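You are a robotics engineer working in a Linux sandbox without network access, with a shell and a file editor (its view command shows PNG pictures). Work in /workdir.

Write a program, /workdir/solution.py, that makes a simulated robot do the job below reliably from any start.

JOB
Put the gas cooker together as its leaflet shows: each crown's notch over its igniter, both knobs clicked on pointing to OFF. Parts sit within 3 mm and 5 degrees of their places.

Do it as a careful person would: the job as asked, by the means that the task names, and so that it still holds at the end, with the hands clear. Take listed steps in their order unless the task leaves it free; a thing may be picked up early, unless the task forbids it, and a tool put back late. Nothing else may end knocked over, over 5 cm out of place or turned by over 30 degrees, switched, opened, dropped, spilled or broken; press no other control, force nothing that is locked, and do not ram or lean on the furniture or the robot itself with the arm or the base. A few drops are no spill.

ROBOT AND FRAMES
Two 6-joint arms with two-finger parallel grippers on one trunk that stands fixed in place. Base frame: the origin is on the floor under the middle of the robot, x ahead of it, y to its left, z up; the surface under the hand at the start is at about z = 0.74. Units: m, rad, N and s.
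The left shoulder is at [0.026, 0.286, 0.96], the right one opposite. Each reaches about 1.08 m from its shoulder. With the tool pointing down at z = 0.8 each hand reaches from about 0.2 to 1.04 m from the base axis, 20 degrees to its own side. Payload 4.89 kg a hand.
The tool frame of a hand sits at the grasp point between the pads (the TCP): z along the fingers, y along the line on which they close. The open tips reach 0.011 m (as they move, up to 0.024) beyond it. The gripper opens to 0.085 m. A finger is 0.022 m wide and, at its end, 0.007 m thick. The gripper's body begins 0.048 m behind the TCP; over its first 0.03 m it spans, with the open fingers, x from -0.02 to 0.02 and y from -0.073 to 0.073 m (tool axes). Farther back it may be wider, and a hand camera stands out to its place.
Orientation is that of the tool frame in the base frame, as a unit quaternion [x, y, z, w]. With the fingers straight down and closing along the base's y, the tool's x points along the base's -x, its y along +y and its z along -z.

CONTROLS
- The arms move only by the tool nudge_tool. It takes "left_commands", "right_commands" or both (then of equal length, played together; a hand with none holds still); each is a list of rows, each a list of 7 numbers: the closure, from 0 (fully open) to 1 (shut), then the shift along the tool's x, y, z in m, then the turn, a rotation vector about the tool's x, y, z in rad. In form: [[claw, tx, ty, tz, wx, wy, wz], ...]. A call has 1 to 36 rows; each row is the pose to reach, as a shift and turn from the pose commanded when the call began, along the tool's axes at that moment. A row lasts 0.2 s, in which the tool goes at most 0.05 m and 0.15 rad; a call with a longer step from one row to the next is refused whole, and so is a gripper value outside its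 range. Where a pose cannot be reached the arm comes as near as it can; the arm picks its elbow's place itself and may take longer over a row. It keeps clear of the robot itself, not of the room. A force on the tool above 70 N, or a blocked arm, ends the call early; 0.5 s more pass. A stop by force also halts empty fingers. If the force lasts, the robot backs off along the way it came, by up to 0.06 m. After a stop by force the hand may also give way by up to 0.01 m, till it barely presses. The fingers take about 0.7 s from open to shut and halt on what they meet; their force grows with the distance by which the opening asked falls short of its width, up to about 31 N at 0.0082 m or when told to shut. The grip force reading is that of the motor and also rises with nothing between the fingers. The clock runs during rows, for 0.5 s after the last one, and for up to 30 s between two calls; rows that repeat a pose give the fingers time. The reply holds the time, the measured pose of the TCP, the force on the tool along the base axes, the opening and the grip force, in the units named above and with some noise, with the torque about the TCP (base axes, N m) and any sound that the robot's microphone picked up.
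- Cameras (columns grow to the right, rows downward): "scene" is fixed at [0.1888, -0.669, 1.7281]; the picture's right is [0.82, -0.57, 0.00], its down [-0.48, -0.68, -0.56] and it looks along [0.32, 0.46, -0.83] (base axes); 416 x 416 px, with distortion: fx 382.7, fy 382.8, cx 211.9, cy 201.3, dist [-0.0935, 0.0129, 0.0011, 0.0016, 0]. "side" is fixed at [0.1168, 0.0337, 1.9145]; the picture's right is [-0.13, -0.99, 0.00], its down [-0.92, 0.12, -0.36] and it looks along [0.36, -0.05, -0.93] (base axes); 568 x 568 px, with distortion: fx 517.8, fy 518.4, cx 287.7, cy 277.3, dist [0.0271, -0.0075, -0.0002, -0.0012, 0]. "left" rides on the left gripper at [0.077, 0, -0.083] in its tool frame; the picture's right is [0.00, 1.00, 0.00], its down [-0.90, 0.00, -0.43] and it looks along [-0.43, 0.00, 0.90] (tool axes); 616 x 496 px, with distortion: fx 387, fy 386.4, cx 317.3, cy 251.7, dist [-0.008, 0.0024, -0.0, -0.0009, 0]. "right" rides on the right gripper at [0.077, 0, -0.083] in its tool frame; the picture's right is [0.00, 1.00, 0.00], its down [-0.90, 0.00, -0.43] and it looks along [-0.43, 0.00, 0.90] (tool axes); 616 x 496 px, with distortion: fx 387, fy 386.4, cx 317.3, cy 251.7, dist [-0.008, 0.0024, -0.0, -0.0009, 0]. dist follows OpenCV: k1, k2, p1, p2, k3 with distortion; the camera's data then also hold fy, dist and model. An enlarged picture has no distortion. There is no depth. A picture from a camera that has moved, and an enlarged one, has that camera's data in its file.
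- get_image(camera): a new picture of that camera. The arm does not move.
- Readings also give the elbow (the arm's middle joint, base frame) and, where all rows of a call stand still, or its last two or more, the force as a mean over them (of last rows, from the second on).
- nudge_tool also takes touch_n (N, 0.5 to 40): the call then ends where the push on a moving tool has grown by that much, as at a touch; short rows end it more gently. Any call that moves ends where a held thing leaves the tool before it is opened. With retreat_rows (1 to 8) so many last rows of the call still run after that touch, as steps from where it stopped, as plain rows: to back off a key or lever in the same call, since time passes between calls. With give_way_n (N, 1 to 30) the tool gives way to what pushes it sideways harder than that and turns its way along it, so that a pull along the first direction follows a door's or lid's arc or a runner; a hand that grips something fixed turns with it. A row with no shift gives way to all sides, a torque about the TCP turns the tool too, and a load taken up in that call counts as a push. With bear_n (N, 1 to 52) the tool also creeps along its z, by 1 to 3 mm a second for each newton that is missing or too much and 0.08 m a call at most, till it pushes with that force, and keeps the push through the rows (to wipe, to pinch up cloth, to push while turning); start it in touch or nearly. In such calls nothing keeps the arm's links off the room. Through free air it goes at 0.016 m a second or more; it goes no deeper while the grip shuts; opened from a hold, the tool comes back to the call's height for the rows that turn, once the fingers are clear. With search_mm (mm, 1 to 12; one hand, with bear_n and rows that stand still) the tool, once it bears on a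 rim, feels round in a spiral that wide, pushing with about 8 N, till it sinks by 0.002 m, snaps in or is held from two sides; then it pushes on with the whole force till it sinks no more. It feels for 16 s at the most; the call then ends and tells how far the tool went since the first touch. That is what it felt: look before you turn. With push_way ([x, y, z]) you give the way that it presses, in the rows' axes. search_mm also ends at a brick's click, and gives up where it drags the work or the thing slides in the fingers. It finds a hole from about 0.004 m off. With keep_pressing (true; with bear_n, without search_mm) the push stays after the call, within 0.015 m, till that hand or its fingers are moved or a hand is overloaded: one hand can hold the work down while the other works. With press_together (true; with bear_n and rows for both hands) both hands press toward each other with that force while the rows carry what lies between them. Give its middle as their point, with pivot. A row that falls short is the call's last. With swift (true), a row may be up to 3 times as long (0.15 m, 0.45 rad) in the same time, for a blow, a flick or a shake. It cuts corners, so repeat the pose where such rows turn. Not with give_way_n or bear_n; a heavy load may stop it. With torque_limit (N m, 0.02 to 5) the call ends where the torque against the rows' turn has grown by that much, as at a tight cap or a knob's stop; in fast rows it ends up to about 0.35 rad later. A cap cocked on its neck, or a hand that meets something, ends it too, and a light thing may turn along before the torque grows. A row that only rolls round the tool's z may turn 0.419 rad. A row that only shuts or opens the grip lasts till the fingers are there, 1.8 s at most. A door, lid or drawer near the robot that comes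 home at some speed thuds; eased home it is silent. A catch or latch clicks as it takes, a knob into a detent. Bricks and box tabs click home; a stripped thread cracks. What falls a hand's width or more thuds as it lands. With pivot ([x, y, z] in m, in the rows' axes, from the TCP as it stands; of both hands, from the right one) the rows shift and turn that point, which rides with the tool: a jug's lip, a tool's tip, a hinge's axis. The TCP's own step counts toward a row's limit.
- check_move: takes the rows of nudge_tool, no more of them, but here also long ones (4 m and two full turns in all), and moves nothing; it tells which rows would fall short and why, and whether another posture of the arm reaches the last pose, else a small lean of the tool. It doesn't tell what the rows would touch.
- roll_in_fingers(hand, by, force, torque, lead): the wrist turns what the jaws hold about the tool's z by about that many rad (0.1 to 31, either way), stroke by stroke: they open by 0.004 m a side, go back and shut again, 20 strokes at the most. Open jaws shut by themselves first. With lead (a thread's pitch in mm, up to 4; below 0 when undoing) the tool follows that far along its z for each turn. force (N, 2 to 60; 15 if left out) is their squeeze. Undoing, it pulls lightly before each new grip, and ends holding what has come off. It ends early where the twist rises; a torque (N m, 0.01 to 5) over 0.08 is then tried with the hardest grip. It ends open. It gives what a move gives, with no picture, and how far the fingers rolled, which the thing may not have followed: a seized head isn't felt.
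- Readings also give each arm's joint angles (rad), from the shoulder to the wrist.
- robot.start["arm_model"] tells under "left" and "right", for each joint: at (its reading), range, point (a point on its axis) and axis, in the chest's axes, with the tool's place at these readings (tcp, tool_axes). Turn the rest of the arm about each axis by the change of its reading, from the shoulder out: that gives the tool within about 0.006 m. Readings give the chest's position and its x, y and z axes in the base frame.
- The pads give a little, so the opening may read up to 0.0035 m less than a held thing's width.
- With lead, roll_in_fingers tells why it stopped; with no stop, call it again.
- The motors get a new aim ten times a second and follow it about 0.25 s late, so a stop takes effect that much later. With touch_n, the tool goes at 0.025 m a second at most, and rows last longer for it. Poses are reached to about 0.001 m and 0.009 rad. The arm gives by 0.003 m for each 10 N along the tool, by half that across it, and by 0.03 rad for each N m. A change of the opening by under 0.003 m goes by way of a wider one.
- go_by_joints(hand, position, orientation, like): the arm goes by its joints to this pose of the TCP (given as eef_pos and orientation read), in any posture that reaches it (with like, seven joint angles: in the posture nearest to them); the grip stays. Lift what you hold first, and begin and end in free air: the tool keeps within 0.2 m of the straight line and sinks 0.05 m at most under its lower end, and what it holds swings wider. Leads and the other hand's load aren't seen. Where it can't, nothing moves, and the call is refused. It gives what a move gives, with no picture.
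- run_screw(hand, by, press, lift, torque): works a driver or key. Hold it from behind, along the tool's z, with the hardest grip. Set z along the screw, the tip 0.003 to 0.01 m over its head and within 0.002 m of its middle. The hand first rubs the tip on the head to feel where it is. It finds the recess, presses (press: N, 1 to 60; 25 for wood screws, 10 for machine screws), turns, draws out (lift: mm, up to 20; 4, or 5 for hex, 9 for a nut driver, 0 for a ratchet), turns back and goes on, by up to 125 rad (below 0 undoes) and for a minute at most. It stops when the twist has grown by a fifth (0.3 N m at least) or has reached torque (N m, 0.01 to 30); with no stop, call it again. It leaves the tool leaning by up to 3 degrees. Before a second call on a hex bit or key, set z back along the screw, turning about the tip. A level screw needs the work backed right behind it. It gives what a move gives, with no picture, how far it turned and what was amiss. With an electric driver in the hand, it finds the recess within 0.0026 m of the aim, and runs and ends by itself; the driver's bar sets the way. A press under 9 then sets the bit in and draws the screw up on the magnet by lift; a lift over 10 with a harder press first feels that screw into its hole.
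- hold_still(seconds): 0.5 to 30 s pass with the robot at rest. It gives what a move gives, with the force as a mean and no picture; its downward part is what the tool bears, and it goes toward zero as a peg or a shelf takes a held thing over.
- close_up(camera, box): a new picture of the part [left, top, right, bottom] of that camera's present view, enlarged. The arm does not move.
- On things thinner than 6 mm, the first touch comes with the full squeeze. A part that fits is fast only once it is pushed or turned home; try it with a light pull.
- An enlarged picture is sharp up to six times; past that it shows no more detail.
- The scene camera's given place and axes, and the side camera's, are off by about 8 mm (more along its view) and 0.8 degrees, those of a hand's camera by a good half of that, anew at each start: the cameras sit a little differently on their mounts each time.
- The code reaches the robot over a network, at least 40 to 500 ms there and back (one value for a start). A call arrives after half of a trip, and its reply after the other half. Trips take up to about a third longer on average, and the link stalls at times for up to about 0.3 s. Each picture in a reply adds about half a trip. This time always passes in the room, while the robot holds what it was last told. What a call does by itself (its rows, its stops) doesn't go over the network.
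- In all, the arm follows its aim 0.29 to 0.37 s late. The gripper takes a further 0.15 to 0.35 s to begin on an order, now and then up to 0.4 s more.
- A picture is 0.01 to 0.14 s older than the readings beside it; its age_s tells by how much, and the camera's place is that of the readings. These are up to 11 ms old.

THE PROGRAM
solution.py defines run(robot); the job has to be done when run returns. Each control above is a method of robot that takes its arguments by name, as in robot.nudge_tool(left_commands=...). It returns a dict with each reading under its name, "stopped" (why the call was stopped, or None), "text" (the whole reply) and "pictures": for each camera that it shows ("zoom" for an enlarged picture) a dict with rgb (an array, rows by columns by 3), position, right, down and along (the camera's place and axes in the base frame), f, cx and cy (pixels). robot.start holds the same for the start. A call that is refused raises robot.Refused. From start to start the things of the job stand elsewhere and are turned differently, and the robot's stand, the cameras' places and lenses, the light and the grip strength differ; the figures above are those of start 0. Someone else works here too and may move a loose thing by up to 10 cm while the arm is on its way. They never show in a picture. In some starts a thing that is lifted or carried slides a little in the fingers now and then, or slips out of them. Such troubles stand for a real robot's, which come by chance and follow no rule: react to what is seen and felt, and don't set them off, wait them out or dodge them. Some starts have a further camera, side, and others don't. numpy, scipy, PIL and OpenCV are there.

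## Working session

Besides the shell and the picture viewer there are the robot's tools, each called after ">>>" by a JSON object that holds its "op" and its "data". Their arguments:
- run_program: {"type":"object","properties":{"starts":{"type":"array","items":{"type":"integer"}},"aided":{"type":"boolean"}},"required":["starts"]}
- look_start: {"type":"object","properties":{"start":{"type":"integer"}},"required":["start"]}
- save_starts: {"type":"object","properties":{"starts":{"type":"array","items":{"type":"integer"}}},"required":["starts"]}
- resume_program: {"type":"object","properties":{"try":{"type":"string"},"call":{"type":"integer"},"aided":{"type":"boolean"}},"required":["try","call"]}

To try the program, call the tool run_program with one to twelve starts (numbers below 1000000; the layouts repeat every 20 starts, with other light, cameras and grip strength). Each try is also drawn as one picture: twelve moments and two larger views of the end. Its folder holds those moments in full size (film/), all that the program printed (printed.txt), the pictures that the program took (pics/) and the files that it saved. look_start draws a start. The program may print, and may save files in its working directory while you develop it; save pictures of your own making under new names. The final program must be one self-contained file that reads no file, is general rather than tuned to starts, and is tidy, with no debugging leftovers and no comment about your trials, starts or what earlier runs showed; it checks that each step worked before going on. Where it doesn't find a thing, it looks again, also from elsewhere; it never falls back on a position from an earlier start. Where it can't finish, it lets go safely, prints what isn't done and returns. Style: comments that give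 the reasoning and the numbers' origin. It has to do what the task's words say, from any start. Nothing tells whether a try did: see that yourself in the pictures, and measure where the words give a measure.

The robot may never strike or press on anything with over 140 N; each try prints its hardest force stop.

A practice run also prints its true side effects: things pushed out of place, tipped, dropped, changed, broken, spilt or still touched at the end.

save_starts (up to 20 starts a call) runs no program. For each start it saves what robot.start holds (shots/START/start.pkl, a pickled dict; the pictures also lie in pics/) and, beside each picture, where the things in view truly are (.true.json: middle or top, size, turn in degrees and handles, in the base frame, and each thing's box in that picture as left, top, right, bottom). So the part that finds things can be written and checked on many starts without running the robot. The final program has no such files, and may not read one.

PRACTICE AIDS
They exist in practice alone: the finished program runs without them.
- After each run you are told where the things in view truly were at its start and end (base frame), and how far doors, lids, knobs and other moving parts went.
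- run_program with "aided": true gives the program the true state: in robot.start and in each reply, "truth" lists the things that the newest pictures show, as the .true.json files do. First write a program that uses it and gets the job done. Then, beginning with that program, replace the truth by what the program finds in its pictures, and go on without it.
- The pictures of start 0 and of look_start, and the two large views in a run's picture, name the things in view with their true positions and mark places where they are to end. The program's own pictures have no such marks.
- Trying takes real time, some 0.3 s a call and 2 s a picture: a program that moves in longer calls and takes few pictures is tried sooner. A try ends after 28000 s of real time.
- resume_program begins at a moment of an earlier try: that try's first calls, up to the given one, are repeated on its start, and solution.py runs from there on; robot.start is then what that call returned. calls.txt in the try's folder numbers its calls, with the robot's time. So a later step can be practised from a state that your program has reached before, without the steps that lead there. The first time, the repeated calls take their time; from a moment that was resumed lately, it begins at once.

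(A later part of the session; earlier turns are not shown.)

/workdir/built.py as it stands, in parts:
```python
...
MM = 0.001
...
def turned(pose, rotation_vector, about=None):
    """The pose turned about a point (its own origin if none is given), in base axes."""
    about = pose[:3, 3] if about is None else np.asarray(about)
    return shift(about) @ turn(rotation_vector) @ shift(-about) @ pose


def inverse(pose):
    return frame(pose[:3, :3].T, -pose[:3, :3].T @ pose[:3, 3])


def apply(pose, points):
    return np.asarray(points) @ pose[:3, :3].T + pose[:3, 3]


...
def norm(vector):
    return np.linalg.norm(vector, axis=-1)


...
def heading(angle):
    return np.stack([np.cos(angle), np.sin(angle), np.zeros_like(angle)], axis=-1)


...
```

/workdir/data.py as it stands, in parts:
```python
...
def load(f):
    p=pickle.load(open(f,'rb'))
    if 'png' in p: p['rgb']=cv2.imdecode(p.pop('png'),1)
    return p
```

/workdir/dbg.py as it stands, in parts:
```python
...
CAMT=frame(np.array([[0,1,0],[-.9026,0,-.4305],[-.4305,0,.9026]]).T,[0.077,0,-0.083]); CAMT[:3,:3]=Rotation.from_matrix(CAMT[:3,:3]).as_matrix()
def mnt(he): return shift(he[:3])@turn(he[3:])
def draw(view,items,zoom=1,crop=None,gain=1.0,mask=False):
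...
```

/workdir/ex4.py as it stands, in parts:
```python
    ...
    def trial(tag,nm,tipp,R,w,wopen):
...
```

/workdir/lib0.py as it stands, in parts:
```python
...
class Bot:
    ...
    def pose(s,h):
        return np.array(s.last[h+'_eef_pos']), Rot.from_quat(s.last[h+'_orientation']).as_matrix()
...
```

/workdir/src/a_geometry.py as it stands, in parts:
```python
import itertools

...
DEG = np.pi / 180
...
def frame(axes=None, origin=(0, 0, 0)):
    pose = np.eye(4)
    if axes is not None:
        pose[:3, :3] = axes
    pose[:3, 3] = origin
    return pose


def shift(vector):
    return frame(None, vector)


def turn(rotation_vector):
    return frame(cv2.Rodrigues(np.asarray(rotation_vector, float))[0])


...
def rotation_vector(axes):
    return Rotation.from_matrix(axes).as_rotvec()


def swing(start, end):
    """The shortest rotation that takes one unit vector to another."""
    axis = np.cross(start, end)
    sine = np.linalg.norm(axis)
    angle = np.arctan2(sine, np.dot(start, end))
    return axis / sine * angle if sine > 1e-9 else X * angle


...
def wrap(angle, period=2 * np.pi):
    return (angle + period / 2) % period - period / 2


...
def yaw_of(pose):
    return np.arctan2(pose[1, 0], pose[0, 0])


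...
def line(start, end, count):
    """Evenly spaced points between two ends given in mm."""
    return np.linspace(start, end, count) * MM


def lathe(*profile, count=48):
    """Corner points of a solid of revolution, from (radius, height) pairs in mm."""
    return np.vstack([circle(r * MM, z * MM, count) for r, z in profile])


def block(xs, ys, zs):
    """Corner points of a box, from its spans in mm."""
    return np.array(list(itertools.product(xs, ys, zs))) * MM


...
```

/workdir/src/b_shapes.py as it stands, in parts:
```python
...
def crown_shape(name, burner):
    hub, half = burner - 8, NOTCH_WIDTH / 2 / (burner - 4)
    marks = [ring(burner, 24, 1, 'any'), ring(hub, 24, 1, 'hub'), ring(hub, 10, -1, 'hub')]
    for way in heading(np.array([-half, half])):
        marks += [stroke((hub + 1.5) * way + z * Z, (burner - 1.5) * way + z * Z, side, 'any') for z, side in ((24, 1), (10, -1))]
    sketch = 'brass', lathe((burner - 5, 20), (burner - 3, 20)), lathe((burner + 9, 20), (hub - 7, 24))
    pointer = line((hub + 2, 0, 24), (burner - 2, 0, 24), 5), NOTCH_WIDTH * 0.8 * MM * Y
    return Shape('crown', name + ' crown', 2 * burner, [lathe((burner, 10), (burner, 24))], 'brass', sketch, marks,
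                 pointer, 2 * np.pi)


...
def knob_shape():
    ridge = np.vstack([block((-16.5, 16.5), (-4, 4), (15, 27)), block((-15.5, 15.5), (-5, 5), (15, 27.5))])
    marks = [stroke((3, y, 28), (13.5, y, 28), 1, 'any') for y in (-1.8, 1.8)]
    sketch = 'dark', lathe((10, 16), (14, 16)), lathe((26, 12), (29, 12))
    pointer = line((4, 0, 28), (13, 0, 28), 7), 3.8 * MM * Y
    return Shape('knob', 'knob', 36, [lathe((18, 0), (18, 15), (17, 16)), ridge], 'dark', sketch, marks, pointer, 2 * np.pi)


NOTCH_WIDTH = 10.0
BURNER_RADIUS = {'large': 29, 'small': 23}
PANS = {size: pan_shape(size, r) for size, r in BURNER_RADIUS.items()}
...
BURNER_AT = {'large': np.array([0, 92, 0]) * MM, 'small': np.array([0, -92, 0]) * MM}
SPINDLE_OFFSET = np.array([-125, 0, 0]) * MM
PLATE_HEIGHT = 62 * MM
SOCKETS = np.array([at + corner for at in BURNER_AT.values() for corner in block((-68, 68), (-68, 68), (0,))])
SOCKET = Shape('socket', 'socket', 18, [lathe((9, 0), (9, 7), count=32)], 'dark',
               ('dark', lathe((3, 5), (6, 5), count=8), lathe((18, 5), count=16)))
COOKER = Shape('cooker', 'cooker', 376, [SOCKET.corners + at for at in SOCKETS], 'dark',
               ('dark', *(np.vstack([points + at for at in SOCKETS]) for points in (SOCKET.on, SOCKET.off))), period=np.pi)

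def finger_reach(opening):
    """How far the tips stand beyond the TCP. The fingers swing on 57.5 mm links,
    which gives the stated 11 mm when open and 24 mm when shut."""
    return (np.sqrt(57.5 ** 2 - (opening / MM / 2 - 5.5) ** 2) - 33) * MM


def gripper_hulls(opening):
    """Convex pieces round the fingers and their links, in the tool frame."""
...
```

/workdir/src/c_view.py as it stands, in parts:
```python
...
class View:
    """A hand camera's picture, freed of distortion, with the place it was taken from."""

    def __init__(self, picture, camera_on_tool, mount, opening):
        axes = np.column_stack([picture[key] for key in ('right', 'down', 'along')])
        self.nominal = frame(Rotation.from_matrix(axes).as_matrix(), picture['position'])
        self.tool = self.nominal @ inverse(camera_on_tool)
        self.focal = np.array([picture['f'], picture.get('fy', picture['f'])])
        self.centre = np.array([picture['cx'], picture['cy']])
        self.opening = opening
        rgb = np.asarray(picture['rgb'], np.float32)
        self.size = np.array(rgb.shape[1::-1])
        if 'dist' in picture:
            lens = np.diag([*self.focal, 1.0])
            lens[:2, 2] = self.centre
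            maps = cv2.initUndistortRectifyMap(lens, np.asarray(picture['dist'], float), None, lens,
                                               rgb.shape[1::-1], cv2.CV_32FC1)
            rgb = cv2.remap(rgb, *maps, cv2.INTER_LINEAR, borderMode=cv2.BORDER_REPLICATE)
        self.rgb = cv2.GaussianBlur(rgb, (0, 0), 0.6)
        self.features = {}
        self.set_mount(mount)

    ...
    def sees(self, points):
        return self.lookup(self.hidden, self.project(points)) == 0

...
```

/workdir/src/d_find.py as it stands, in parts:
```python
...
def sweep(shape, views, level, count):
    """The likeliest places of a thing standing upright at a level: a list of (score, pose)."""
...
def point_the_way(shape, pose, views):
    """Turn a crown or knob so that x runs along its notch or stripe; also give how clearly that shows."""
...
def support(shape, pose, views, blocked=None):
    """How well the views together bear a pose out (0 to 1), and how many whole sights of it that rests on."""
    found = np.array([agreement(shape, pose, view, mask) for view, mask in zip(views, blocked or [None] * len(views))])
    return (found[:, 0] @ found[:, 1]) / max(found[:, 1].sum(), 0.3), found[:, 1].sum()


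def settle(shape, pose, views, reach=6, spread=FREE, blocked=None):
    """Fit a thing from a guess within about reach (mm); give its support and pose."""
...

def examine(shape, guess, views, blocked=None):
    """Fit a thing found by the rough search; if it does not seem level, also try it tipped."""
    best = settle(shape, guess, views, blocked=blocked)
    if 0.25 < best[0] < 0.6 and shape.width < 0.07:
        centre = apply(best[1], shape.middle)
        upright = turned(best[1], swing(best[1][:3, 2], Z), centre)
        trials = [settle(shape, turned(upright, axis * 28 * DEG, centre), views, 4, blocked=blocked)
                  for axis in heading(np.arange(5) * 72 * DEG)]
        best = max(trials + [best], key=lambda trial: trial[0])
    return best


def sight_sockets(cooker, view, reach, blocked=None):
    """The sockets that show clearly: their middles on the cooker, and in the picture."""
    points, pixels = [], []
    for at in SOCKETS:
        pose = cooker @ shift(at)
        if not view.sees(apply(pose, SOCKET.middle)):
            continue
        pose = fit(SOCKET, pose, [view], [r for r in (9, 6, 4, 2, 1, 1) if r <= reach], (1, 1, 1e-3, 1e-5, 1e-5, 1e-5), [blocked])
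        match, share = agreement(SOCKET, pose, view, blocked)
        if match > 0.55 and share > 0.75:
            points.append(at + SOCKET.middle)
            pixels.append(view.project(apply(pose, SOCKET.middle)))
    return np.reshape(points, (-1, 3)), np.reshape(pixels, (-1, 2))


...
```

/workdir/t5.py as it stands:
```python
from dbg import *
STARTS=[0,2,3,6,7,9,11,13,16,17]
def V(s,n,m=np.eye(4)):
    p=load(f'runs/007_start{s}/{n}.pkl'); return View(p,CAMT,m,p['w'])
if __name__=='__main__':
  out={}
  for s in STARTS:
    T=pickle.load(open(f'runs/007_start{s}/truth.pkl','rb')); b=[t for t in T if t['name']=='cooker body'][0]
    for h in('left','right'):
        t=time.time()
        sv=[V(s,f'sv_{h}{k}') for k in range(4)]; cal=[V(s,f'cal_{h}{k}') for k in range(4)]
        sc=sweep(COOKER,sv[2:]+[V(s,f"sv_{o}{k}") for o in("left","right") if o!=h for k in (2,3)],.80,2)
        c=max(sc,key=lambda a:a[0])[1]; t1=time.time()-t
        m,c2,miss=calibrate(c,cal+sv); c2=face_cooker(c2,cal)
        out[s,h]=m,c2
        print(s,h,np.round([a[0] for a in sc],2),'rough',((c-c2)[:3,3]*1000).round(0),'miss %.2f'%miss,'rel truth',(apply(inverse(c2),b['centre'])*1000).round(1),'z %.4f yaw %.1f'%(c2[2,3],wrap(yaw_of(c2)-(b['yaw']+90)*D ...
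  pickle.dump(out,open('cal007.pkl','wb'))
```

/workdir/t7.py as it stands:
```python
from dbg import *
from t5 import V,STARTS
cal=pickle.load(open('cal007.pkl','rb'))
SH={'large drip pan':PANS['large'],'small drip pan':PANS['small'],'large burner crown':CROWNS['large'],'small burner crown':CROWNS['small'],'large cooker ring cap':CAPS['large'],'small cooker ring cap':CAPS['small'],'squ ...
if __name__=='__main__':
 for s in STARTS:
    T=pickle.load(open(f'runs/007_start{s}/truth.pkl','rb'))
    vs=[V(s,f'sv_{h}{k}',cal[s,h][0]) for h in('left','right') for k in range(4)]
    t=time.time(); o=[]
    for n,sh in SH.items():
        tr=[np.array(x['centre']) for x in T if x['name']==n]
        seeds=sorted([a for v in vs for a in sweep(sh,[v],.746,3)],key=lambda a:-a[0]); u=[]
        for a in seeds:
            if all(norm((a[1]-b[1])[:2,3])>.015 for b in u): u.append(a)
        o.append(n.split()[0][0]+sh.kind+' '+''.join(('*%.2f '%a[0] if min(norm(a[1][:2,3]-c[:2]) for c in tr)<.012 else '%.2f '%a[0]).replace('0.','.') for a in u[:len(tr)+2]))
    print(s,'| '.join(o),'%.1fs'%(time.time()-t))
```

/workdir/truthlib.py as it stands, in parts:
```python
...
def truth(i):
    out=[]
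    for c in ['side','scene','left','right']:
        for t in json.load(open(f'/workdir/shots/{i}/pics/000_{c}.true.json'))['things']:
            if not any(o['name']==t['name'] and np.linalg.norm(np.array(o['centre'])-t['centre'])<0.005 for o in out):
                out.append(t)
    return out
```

View /workdir/v/p1.png

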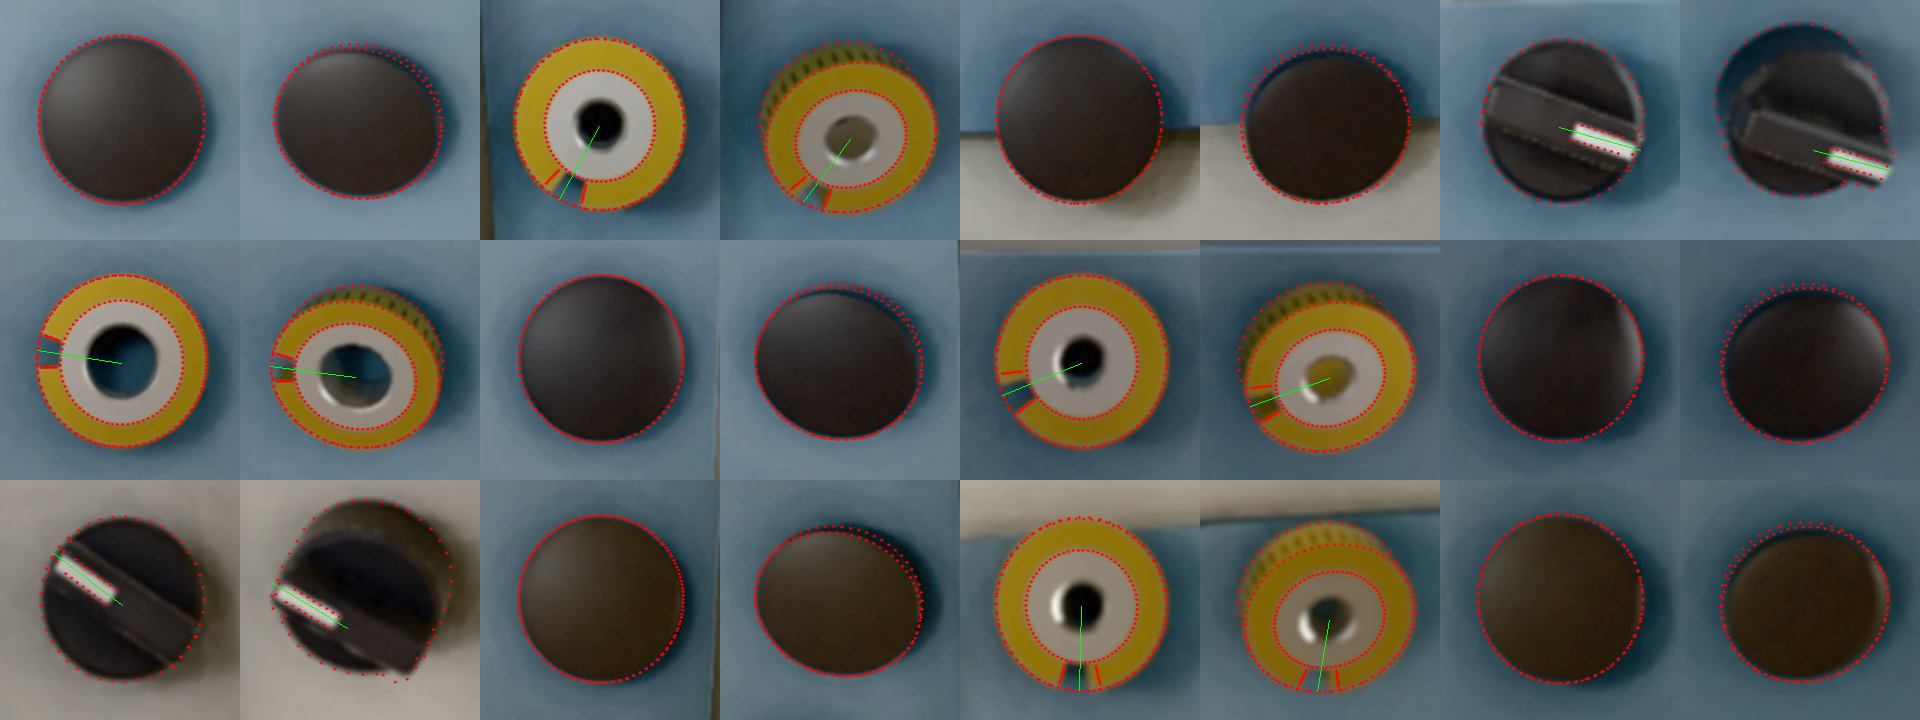

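```bash
cd /workdir; python3 - <<'E'
s=open('/workdir/src/b_shapes.py').read()
s=s.replace("hub, half = burner - 8, NOTCH_WIDTH / 2 / (burner - 4)","hub, half = burner - 8, 11.5 * DEG")
s=s.replace("NOTCH_WIDTH * 0.8 * MM * Y","1.7 * half * burner * MM * Y").replace("NOTCH_WIDTH = 10.0\n","")
s=s.replace("for y in (-1.8, 1.8)","for y in (-1.6, 1.6)")
open('/workdir/src/b_shapes.py','w').write(s)
s=open('/workdir/src/d_find.py').read()
old=s[s.index("def examine("):s.index("def sight_sockets(")]
new='''def examine(shape, guess, views, blocked=None):
    """Fit a thing found by the rough search, both level and tipped; give its support and pose."""
    level = settle(shape, guess, views, 6, LEVEL, blocked)
    trials = [settle(shape, level[1], views, 4, FREE, blocked)]
    if 0.25 < max(level[0], trials[0][0]) < 0.6 and shape.width < 0.07:
        centre = apply(level[1], shape.middle)
        trials += [settle(shape, turned(level[1], axis * 28 * DEG, centre), views, 4, FREE, blocked)
                   for axis in heading(np.arange(5) * 72 * DEG)]
    tipped = max(trials, key=lambda trial: trial[0])
    # A shadow's edge can pass for a small tilt, so a tilt has to be clearly the better account.
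    return tipped if tipped[0] > level[0] + (0.1 if shape.kind == 'cap' else 0.03) else level


'''
s=s.replace(old,new)
open('/workdir/src/d_find.py','w').write(s)
E
python3 t8.py
```

```text
0 lpa0.91 lcr0.92/1.4 lca0.84 sgr0.89 spa0.92 scr0.81/1.4 sca0.83 sgr0.84 gkn0.88/1.3 gkn0.84/1.3 3s
2 lpa0.88 lcr0.85/1.4 lca0.85 sgr0.87 spa0.86 scr0.83/1.1 sca0.79 sgr0.83 gkn0.82/1.4 gkn0.83/1.3 3s
3 lpa0.89 lcr0.86/1.2 lca0.77 sgr0.83 spa0.75 scr0.83/1.4 sca0.84 sgr0.85 gkn0.83/1.4 gkn0.78/1.4 3s
6 lpa0.91 lcr0.84/1.3 lca0.72 sgr0.85 spa0.81 scr0.88/1.2 sca0.80 sgr0.85 gkn0.85/1.4 gkn0.84/1.3 3s
7 lpa0.88 lcr0.91/1.3 lca0.83 sgr0.89 spa0.81 scr0.86/1.3 sca0.82 sgr0.83 gkn0.83/1.3 gkn0.84/1.4 3s
  BAD 9 10 gas knob 0.83 [-0.4 -1.3 -0.1] tilt 19.5 20 yawerr -4.0
9 lpa0.89 lcr0.85/1.4 lca0.85 sgr0.87 spa0.94 scr0.88/1.4 sca0.85 sgr0.84 gkn0.85/1.4 gkn0.83/1.3 3s
11 lpa0.93 lcr0.89/1.4 lca0.81 sgr0.84 spa0.81 scr0.87/1.4 sca0.74 sgr0.86 gkn0.83/1.3 gkn0.76/1.3 3s
13 lpa0.89 lcr0.86/1.3 lca0.80 sgr0.88 spa0.85 scr0.87/1.2 sca0.71 sgr0.83 gkn0.89/1.4 gkn0.83/1.3 3s
16 lpa0.85 lcr0.88/0.9 lca0.85 sgr0.86 spa0.90 scr0.89/1.4 sca0.73 sgr0.84 gkn0.86/1.1 gkn0.77/0.9 3s
17 lpa0.90 lcr0.91/1.2 lca0.83 sgr0.89 spa0.78 scr0.84/1.4 sca0.79 sgr0.85 gkn0.84/1.4 gkn0.83/1.4 3s
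```

View /workdir/v/p1.png

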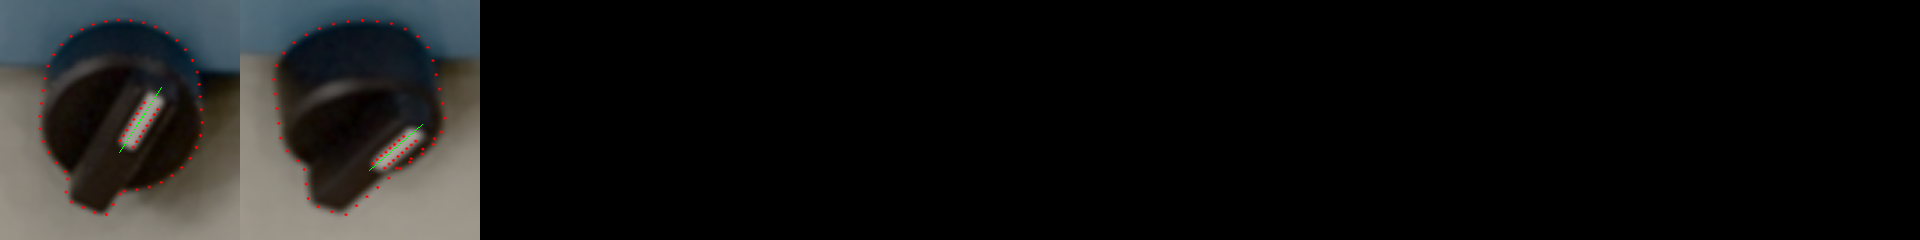

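```bash
cd /workdir; cat >> src/d_find.py <<'E'


def over_cooker(cooker, points, margin=0.0):
    x, y, _ = apply(inverse(cooker), points).T
    return (x > BODY[0][0] - margin) & (x < BODY[0][1] + margin) & (np.abs(y) < BODY[1][1] + margin)


def candidates(shape, views, cooker, near=None, within=np.inf):
    """Places where a part may lie, on the table or on the cooker: a list of (belief, pose), best first."""
    table = cooker[2, 3] - PLATE_HEIGHT
    seeds = []
    for view in views:
        for level, on_top in ((table + 5 * MM, False), (cooker[2, 3] + 8 * MM, True)):
            seeds += [seed for seed in sweep(shape, [view], level, 6) if over_cooker(cooker, seed[1][:3, 3]) == on_top
                      and (near is None or norm(seed[1][:2, 3] - near[:2]) < within)]
    seeds.sort(key=lambda seed: -seed[0])
    tried, found = [], []
    for score, guess in seeds:
        if score < 0.55 * seeds[0][0] or len(tried) >= 12:
            break
        if any(norm(guess[:3, 3] - place) < 0.012 for place in tried):
            continue
        tried.append(guess[:3, 3])
        middle = apply(guess, shape.middle)
        seeing = [view for view in views if view.sees(apply(guess, shape.on)).mean() > 0.5]
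        seeing = sorted(seeing, key=lambda view: norm(view.eye - middle))[:3]
        if seeing:
            match, pose = examine(shape, guess, seeing)
            found.append((belief(shape, pose, seeing, cooker), pose))
    return sorted(found, key=lambda candidate: -candidate[0])


def belief(shape, pose, views, cooker):
    """How sure it is (0 to 1) that this part lies there: by its edges, its pointer and its height."""
    match, sights = support(shape, pose, views)
    if shape.pointer:
        match *= np.clip(0.5 + point_the_way(shape, pose, views)[1], 0.5, 1)
    lowest = apply(pose, shape.corners)[:, 2].min() - cooker[2, 3]
    highest_rest = 0.06 if over_cooker(cooker, pose[:3, 3], shape.width / 2) else 0.02 - PLATE_HEIGHT
    lowest_rest = 0 if over_cooker(cooker, pose[:3, 3], -shape.width / 2) else -PLATE_HEIGHT
    astray = max(lowest - highest_rest, lowest_rest - lowest, 0)
    return match * min(0.6 + 0.25 * sights, 1) * np.exp(-(astray / 0.015) ** 2)
E
python3 - <<'E'
s=open('/workdir/src/b_shapes.py').read()
s=s.replace("PLATE_HEIGHT = 62 * MM\n","PLATE_HEIGHT = 62 * MM\nBODY = np.array([(-160, 90), (-188, 188)]) * MM\n")
open('/workdir/src/b_shapes.py','w').write(s)
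E
cat > t9.py <<'E'
from dbg import *
from t5 import V,STARTS
from t7 import SH,cal
for s in STARTS:
    T=pickle.load(open(f'runs/007_start{s}/truth.pkl','rb'))
    vs=[V(s,f'sv_{h}{k}',cal[s,h][0]) for h in('left','right') for k in range(4)]
    t=time.time(); o=[]
    for n,sh in SH.items():
        tr=[np.array(x['centre']) for x in T if x['name']==n]
        u=candidates(sh,vs,cal[s,'right'][1])
        o.append(n.split()[0][0]+sh.kind+' '+''.join(('*%.2f '%a[0] if min(norm(apply(a[1],sh.middle)-c) for c in tr)<.012 else '%.2f '%a[0]).replace('0.','.') for a in u[:len(tr)+1]))
    print(s,'| '.join(o),'%.1fs'%(time.time()-t))
E
python3 t9.py
```

```text
0 lpan *.84 .47 | span *.91 | lcrown *.89 | scrown *.84 | lcap *.80 .39 | scap *.86 *.86 | sgrid *.88 *.86 | gknob *.77 *.71 *.68  22.2s
2 lpan *.97 .45 | span *.83 .48 | lcrown *.87 | scrown *.85 | lcap *.87 .45 | scap *.82 *.81 | sgrid *.88 *.73 .23 | gknob *.86 *.81 .22  20.7s
3 lpan *.89 .41 | span *.75 | lcrown *.85 | scrown *.88 | lcap .79 *.77 | scap *.79 .44 | sgrid *.85 *.76 | gknob *.84 .73 .17  19.1s
6 lpan *.75 .45 | span *.81 .26 | lcrown *.86 | scrown *.84 | lcap *.73 .43 | scap *.84 .46 | sgrid *.89 *.85 | gknob *.84 *.82 *.28  25.7s
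7 lpan *.93 .27 | span *.64 .39 | lcrown *.89 | scrown *.90 | lcap *.81 .73 | scap *.84 .52 | sgrid *.89 *.81 | gknob *.83 *.83 .23  23.1s
9 lpan *.93 | span *.91 | lcrown *.90 | scrown *.87 | lcap *.89 .47 | scap *.86 .44 | sgrid *.90 *.74 .19 | gknob *.85 *.71 *.62  19.2s
11 lpan *.84 | span *.82 | lcrown *.86 | scrown *.58 .11 | lcap *.66 .40 | scap *.64 .39 | sgrid *.88 *.86 | gknob *.79 *.64 *.48  24.1s
13 lpan *.84 | span *.83 .28 | lcrown *.87 | scrown *.80 | lcap *.78 .42 | scap *.66 .45 | sgrid *.89 *.86 | gknob *.87 *.82 .20  23.7s
16 lpan *.84 | span *.80 .24 | lcrown *.91 | scrown *.89 | lcap *.87 .46 | scap *.75 .43 | sgrid *.86 *.77 .29 | gknob *.88 *.78 .29  20.7s
17 lpan *.84 .46 | span *.78 .25 | lcrown *.86 | scrown *.74 | lcap *.79 .32 | scap *.65 *.64 | sgrid *.87 *.76 | gknob *.84 *.79 *.78  22.9s
```

```bash
cd /workdir; python3 - <<'E'
s=open('/workdir/src/c_view.py').read()
old=s[s.index("    def __init__(self, picture, camera_on_tool"):s.index("        self.focal = ")]
new='''    def __init__(self, picture, tool, mount, opening):
        self.tool, self.nominal = tool, tool @ CAMERA_ON_TOOL
'''
s=s.replace(old,new)
open('/workdir/src/c_view.py','w').write(s)
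s=open('/workdir/src/b_shapes.py').read()
s=s.replace('''

def finger_reach(''','''
# The tool with its fingers straight down, and the hand camera's stated place (it leans 25.5 degrees toward them).
DOWN = turn(Y * np.pi)
CAMERA_LEAN = np.arcsin(0.4305)
CAMERA_ON_TOOL = shift((0.077, 0, -0.083)) @ turn(-Y * CAMERA_LEAN) @ turn(Z * np.pi / 2)
FULL_OPENING = 85 * MM


def cooker_hulls():
    """The body with its gas inlet, and all that stands on it."""
    hulls = [block(BODY[0] / MM, BODY[1] / MM, (-62, 0)), block((90, 112), (-188, 0), (-62, -25))]
    hulls += COOKER.hulls
    for size, at in BURNER_AT.items():
        radius = BURNER_RADIUS[size]
        hulls += [lathe((radius, 0), (radius, 22)) + at, lathe((2, 22), (2, 34), count=8) + at - (radius - 4.5) * MM * X,
                  lathe((8.5, 0), (4, 17), count=8) + at + SPINDLE_OFFSET]
    return hulls


def finger_reach(''')
s+='''

def hand_points(opening):
    """Points all over the gripper, its camera and its flange, for collision checks."""
    hulls = gripper_hulls(opening) + [block((20, 105), (-30, 30), (-125, -68)), lathe((45, -85), (45, -200), count=6)]
    shares = np.linspace(0, 1, 5)[:, None, None]
    pairs = [np.triu_indices(len(hull), 1) for hull in hulls]
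    return np.vstack([(shares * hull[a] + (1 - shares) * hull[b]).reshape(-1, 3) for hull, (a, b) in zip(hulls, pairs)])
'''
open('/workdir/src/b_shapes.py','w').write(s)
s=open('/workdir/src/d_find.py').read()
s=s.replace('''    return sorted(found, key=lambda candidate: -candidate[0])
''','''    found.sort(key=lambda candidate: -candidate[0])
    return [(sure, pose) for k, (sure, pose) in enumerate(found)
            if all(norm(pose[:3, 3] - better[:3, 3]) > shape.width / 3 for _, better in found[:k])]
''')
s=s.replace("            match, pose = examine(shape, guess, seeing)\n","            pose = examine(shape, guess, seeing)[1]\n")
open('/workdir/src/d_find.py','w').write(s)
s=open('/workdir/dbg.py').read()
s=s.replace("def mnt(","""def old_view(p,mount,w):
    ax=np.column_stack([p[k] for k in('right','down','along')])
    return View(p,frame(Rotation.from_matrix(ax).as_matrix(),p['position'])@inverse(CAMERA_ON_TOOL),mount,w)
def mnt(""")
open('/workdir/dbg.py','w').write(s)
s=open('/workdir/t5.py').read()
s=s.replace("View(p,CAMT,m,p['w'])","old_view(p,m,p['w'])")
open('/workdir/t5.py','w').write(s)
E
cat > src/e_hand.py <<'E'


# ---------------------------------------------------------------------------
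# Moving a hand
# ---------------------------------------------------------------------------

class Trouble(Exception):
    """A step did not go as meant; the part is looked for and tried again."""


class Dropped(Trouble):
    """The part has left the fingers."""


class Hand:
    """One arm with its gripper and camera. The newest readings are shared by both hands."""

    def __init__(self, robot, readings, name):
        self.robot, self.readings, self.name = robot, readings, name
        self.side = 1 if name == 'left' else -1
        self.closure = 0.0
        self.mount = np.eye(4)
        self.cooker = None      # the cooker's pose as this hand measures it
        self.load = None        # (shape, pose in the tool frame) of what it holds
        # The arm is of the common six-joint type with three parallel joints; its lengths come from the model.
        model = robot.start['arm_model'][name]
        point = np.array(model['point']) + robot.start['chest position']
        across = np.array(model['axis'][1])

        def in_plane(vector):
            return norm(vector - across * (vector @ across))

        self.base = point[0]
        self.offset = (point[6] - point[0]) @ across
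        self.span = in_plane(point[3] - point[1]) + in_plane(point[4] - point[3])
        self.knuckle = in_plane(point[6] - point[4])
        self.flange = norm(np.array(model['tcp']) - model['point'][6])
        self.roll_limit = model['range'][6][1]

    def reading(self, key):
        return self.readings[f'{self.name}_{key}']

    @property
    def pose(self):
        return frame(Rotation.from_quat(self.reading('orientation')).as_matrix(), self.reading('eef_pos'))

    @property
    def opening(self):
        return max(self.reading('gripper_width'), 0.0)

    def posture(self, tool):
        """For a tool pose: the arm's bearing, the last joint's angle, the share of the arm's
        full stretch that it takes, and the middles of the three wrist joints."""
        wrist = tool[:3, 3] - self.flange * tool[:3, 2]
        out = wrist - self.base
        bearing = np.arctan2(out[1], out[0]) - np.arcsin(np.clip(self.offset / norm(out[:2]), -1, 1))
        across = heading(bearing + np.pi / 2)
        ahead = np.cross(tool[:3, 2], across)
        ahead /= norm(ahead) + 1e-9
        roll = np.arctan2(ahead @ tool[:3, 1], -ahead @ tool[:3, 0])
        second = wrist - self.knuckle * ahead
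        first = second - self.offset * across
        return bearing, -roll, norm(first - self.base) / self.span, np.array([wrist, second, first])

    def split(self, tool):
        """A tool's orientation as a lean from straight down and a turn about the vertical. The turn
        is counted the way the last joint has to go, so that a path never runs into that joint's stop."""
        lean = swing(-Z, tool[:3, 2])
        twist = yaw_of(turn(-lean) @ tool @ inverse(DOWN))
        bearing, roll = self.posture(tool)[:2]
        return lean, bearing + roll + wrap(twist - bearing - roll)

    def between(self, start, end, shares):
        """Tool poses on the way from one to another; what is held goes in a straight line."""
        pivot = apply(self.load[1], self.load[0].middle) if self.load else np.zeros(3)
        first, last = ([*apply(tool, pivot), *np.hstack(self.split(tool))] for tool in (start, end))
        steps = [np.add(first, share * np.subtract(last, first)) for share in shares]
        return [shift(step[:3]) @ turn(step[3:6]) @ turn(Z * step[6]) @ DOWN @ shift(-pivot) for step in steps]

    def play(self, poses, **options):
        """Send one call of rows, one for each pose. Gives why it stopped, or None."""
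        back = inverse(self.pose)
        rows = [[float(value) for value in (self.closure, *(back @ pose)[:3, 3], *rotation_vector((back @ pose)[:3, :3]))]
                for pose in poses]
        self.readings.update(self.robot.nudge_tool(**{self.name + '_commands': rows}, **options))
        stopped = self.readings['stopped']
        if self.load and ('left the tool' in (stopped or '') or self.opening < 1.5 * MM):
            self.load = None
            raise Dropped('it slipped out of the fingers')
        return stopped

    def move(self, *targets, step=0.04, **options):
        """Go through tool poses in rows of at most step (m). Gives why it stopped, or None."""
        poses = []
        for start, end in zip((self.pose,) + targets, targets):
            fine = self.between(start, end, np.linspace(0, 1, 9))
            legs = [inverse(a) @ b for a, b in zip(fine, fine[1:])]
            # A row may turn 0.15 rad; gentler rows turn less as well.
            rows = 8 * max(max(norm(leg[:3, 3]) / step, norm(rotation_vector(leg[:3, :3])) / min(0.13, 5 * step)) for leg in legs)
            poses += self.between(start, end, np.linspace(0, 1, int(rows) + 2)[1:])
        # Two rows at rest let the arm settle, so that the reading also holds for a picture.
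        poses += poses[-1:] * 2
        while poses:
            # A call takes 36 rows, and a rotation vector is only unique below half a turn.
            turns = [norm(rotation_vector(self.pose[:3, :3].T @ pose[:3, :3])) for pose in poses[:36]]
            count = next((k for k, angle in enumerate(turns) if angle > 2.9), len(turns))
            stopped = self.play(poses[:count], **options)
            poses = poses[count:]
            if stopped:
                return stopped
            if poses and norm(poses[0][:3, 3] - self.pose[:3, 3]) > 0.049:
                return 'it fell short'
        return None

    def open_to(self, opening):
        """Set the fingers while standing still; 0 grips with full force."""
        self.closure = float(np.clip(1 - opening / FULL_OPENING, 0, 1))
        self.play([self.pose] * 3)

    def look(self):
        """A picture, placed by the pose reading: that is truer than the place the picture comes with."""
        picture = self.robot.get_image(camera=self.name)['pictures'][self.name]
        return View(picture, self.pose, self.mount, self.opening)
E
cat > src/f_plan.py <<'E'


# ---------------------------------------------------------------------------
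# Choosing grips and paths
# ---------------------------------------------------------------------------

BOARD = 8 * MM


class Terrain:
    """How high things stand over each spot of the table."""

    CELL, CORNER = 2 * MM, np.array([0.0, -1.0])

    def __init__(self, table, hulls):
        self.table = table
        heights = np.full((1000, 650), table, np.float32)
        for hull in sorted(hulls, key=lambda hull: hull[:, 2].max()):
            outline = cv2.convexHull(np.round((hull[:, :2] - self.CORNER) / self.CELL).astype(np.int32))
            cv2.fillConvexPoly(heights, outline, float(max(hull[:, 2].max(), table)))
        self.tight = cv2.dilate(heights, np.ones((3, 3), np.uint8))
        # With 10 mm to spare all round, and as if there were a board everywhere.
        self.roomy = np.maximum(cv2.dilate(heights, cv2.getStructuringElement(cv2.MORPH_ELLIPSE, (11, 11))), table + BOARD)

    def depth(self, points, heights):
        """How far the deepest point is under a height map; below zero it is clear by that much."""
        at = np.clip(np.round((points[:, :2] - self.CORNER) / self.CELL).astype(int), 0, np.array(heights.shape[::-1]) - 1)
        return float((heights[at[:, 1], at[:, 0]] - points[:, 2]).max())


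class Grip:
    """A way to hold a part: the tool's pose in the part's frame, the width it closes on,
    the opening to approach and let go with, and how much worse than the best way it is."""

    def __init__(self, tip, axes, width, spare, penalty=0.0):
        self.width, self.opening, self.penalty = width * MM, min((width + spare) * MM, FULL_OPENING), penalty
        self.tool = shift(np.asarray(tip) * MM) @ axes @ shift(-Z * finger_reach(self.width))


def grips_for(shape):
    """All the grips that suit a part. The finger tips' places are given in mm."""
    width = shape.width / MM
    spins = [turn(Z * angle) for angle in np.arange(0, 360, 10) * DEG]
    if shape.kind == 'pan':
        # Wider than the gripper opens, so its 3.5 mm wall is pinched, with the fingers at the wall's slant.
        return [Grip(apply(spin, (width / 2 - 6.6, 0, 6)), spin @ turn(Y * 21 * DEG) @ roll @ DOWN, 3.5, 9.5)
                for spin in spins for roll in (spins[9], spins[27])]
    if shape.kind == 'crown':
        # The tips stay above the ring's lower edge, and the fingers leave the notch in sight.
        return [Grip((0, 0, 12.5), spin @ DOWN, width, 16, 2 * max(abs(spin[1, 0]) - 0.5, 0)) for spin in spins]
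    if shape.kind == 'cap':
        return [Grip((0, 0, 7.3), spin @ DOWN, width, 16) for spin in spins]
    if shape.kind == 'grid':
        # By a pan support, as near the middle as the cap allows; best with the camera over the middle.
        return [Grip(apply(spin, (45, 0, 41)), spin @ roll @ DOWN, 5.5, 18, penalty)
                for spin in spins[::9] for roll, penalty in ((spins[0], 0), (spins[18], 3))]
    # The ridge lines a knob up between the pads; round the base will do where the ridge is out of reach.
    return ([Grip((0, 0, 17.5), spin @ DOWN, 10, 16) for spin in spins[::18]]
            + [Grip((0, 0, 7), spin @ DOWN, width, 14, 4) for spin in spins])


def look_alikes(shape, pose):
    """The poses in which a part is fitted equally well."""
    return [pose @ turn(Z * angle) for angle in np.arange(0, 2 * np.pi - 0.01, shape.period or 15 * DEG)]


def awkwardness(hand, tool, points, terrain):
    """The cost of a tool pose: under 1 if it is easy, over 20 if the hand would hit something or cannot get there."""
    _, roll, stretch, joints = hand.posture(tool)
    points = apply(tool, points)
    cost = 0.1 * roll ** 2 + 100 * max(abs(roll) - hand.roll_limit + 0.5, 0) ** 2 + 3000 * max(stretch - 0.88, 0) ** 2
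    cost += 20 * np.clip(terrain.depth(points, terrain.tight) / (4 * MM), 0, 5)
    cost += 2 * np.clip(terrain.depth(points, terrain.roomy) / (10 * MM) + 0.5, 0, 1)
    # The table ends about 0.65 m to each side of the cooker, where a wall may stand, and the leaflet
    # leans back from about 0.21 m behind its middle. The wrist's housings are 0.06 m in radius.
    middle = apply(hand.cooker, BODY.mean(axis=1).tolist() + [0])
    cost += 400 * max(np.abs(joints[:, 1] - middle[1]).max() + 0.06 - 0.60, 0)
    behind = points[:, 0] - middle[0] - 0.20 - 0.7 * (points[:, 2] - terrain.table)
    return cost + 200 * max(behind[np.abs(points[:, 1] - middle[1]) < 0.26].max(initial=0), 0)


def best_placing(hand, shape, held, goal, points, terrain):
    """The least awkward of a goal's look-alikes for a part held so: (cost, pose of the part)."""
    return min(((awkwardness(hand, pose @ inverse(held), points, terrain), pose) for pose in look_alikes(shape, goal)),
               key=lambda option: option[0])


def choose_grip(hand, shape, pose, goal, terrain):
    """The grip that is least awkward both where the part lies and where it goes: (cost, grip)."""
    options = []
    for grip in grips_for(shape):
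        points = hand_points(grip.opening)
        cost = awkwardness(hand, pose @ grip.tool, points, terrain) + grip.penalty
        # The tips come lower as they shut.
        cost += 20 * np.clip(terrain.table + MM - apply(pose @ grip.tool, hand_points(grip.width))[:, 2].min(), 0, 1) / (4 * MM)
        if shape.period:
            cost += best_placing(hand, shape, inverse(grip.tool), goal, points, terrain)[0]
        options.append((cost, grip))
    return min(options, key=lambda option: option[0])


def route(hand, target, terrain):
    """Tool poses that lead to a target: up, across no higher than needed, and down."""
    start, points = hand.pose, hand_points(max(hand.opening, (1 - hand.closure) * FULL_OPENING))
    if hand.load:
        shape, held = hand.load
        points = np.vstack([points, apply(held, np.vstack([shape.corners, shape.on]))])
    path = hand.between(start, target, np.linspace(0, 1, 40))
    lifts = np.array([terrain.depth(apply(pose, points), terrain.roomy) + 10 * MM for pose in path])
    if lifts.max() <= 0:
        return (target,)
    level = max(pose[2, 3] + lift for pose, lift in zip(path, lifts) if lift > 0)
    # Swinging about the held part moves the tool off a level line; allow for that too.
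    ends = [shift(Z * max(level - pose[2, 3], 0)) @ pose for pose in (start, target)]
    extra = max(terrain.depth(apply(pose, points), terrain.roomy) + 8 * MM for pose in hand.between(*ends, np.linspace(0, 1, 40)))
    return *(shift(Z * max(extra, 0)) @ pose for pose in ends), target


def camera_pose(eye, pitch, yaw=0.0):
    """The tool pose that puts the camera at a point, looking pitch ahead of straight down."""
    axes = turn(Z * yaw) @ turn(Y * (CAMERA_LEAN - pitch)) @ DOWN
    return shift(eye) @ axes @ shift(-CAMERA_ON_TOOL[:3, 3])
E
sed -i 's/^import itertools$/import functools\nimport itertools/' src/a_geometry.py; sed -i 's/^def hand_points(opening):/@functools.lru_cache(64)\ndef hand_points(opening):/' src/b_shapes.py
cat > t6.py <<'E'
from dbg import *
print(np.abs(CAMERA_ON_TOOL-CAMT).max(), len(hand_points(.02)))
class R: pass
for i in (1,3):
  r=R(); r.start=pickle.load(open(f'shots/{i}/start.pkl','rb'))
  for n in('left','right'):
    h=Hand(r,dict(r.start),n); b,roll,st,j=h.posture(h.pose); m=r.start['arm_model'][n]
    print(n,h.offset,h.span,h.knuckle,h.flange,'|',b,roll,st,m['at'][0],m['at'][6],(j-[0,0,.96]-np.array(m['point'])[[6,5,4]]).round(3).tolist(),h.split(h.pose))
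    for a in(-2,2): T=shift(h.pose[:3,3])@turn(Z*a)@DOWN; print('   ',h.posture(T)[:2],h.split(T))
E
python3 t6.py
```

```text
3.6613557901632454e-06 2350
left -0.13398000000000002 0.8169503659892889 0.14142468360508367 0.1421 | 0.21006370983687803 -0.21006370983687797 0.5831486159345668 -0.21031 -0.21014 [[0.0, 0.0, 0.0], [-0.041, -0.009, -0.1], [-0.042, -0.002, -0.1]] (array([0., 0., 0.]), np.float64(5.551115123125783e-17))
    (np.float64(0.21006370983687803), np.float64(-2.210063709836878)) (array([0., 0., 0.]), np.float64(-2.0))
    (np.float64(0.21006370983687803), np.float64(1.789936290163122)) (array([0., 0., 0.]), np.float64(2.0))
right 0.13400948999999998 0.8170778338274408 0.1413507932147942 0.142100035186484 | 0.36690959382352906 -0.3669095938235291 0.6490857547742009 0.36687 0.36669 [[-0.0, 0.0, 0.0], [-0.039, -0.015, -0.1], [-0.036, -0.021, -0.1]] (array([0., 0., 0.]), np.float64(-5.551115123125783e-17))
    (np.float64(0.36690959382352906), np.float64(-2.366909593823529)) (array([0., 0., 0.]), np.float64(-2.0))
    (np.float64(0.36690959382352906), np.float64(1.6330904061764708)) (array([0., 0., 0.]), np.float64(2.0))
left -0.13409201999999998 0.817024402787861 0.14139946936028627 0.14200003521126325 | -0.07007507183768624 0.0700750718376862 0.5765277179370836 0.07034 0.07051 [[0.0, 0.0, 0.0], [-0.041, 0.003, -0.1], [-0.041, 0.01, -0.1]] (array([0., 0., 0.]), np.float64(-4.163336342344337e-17))
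    (np.float64(-0.07007507183768619), np.float64(-1.9299249281623139)) (array([0., 0., 0.]), np.float64(-2.0))
    (np.float64(-0.0700750718376863), np.float64(2.070075071837686)) (array([0., 0., 0.]), np.float64(1.9999999999999998))
right 0.13399116 0.817043366906951 0.14145014039278833 0.14200000000000002 | 0.006431771181730828 -0.0064317711817307105 0.6531782396613413 0.00663 0.00663 [[-0.0, -0.0, -0.0], [-0.042, -0.0, -0.1], [-0.042, -0.007, -0.1]] (array([0., 0., 0.]), np.float64(1.1709383462843448e-16))
    (np.float64(0.006431771181730828), np.float64(-2.006431771181731)) (array([0., 0., 0.]), np.float64(-2.0))
    (np.float64(0.006431771181730828), np.float64(1.9935682288182692)) (array([0., 0., 0.]), np.float64(2.0))
```

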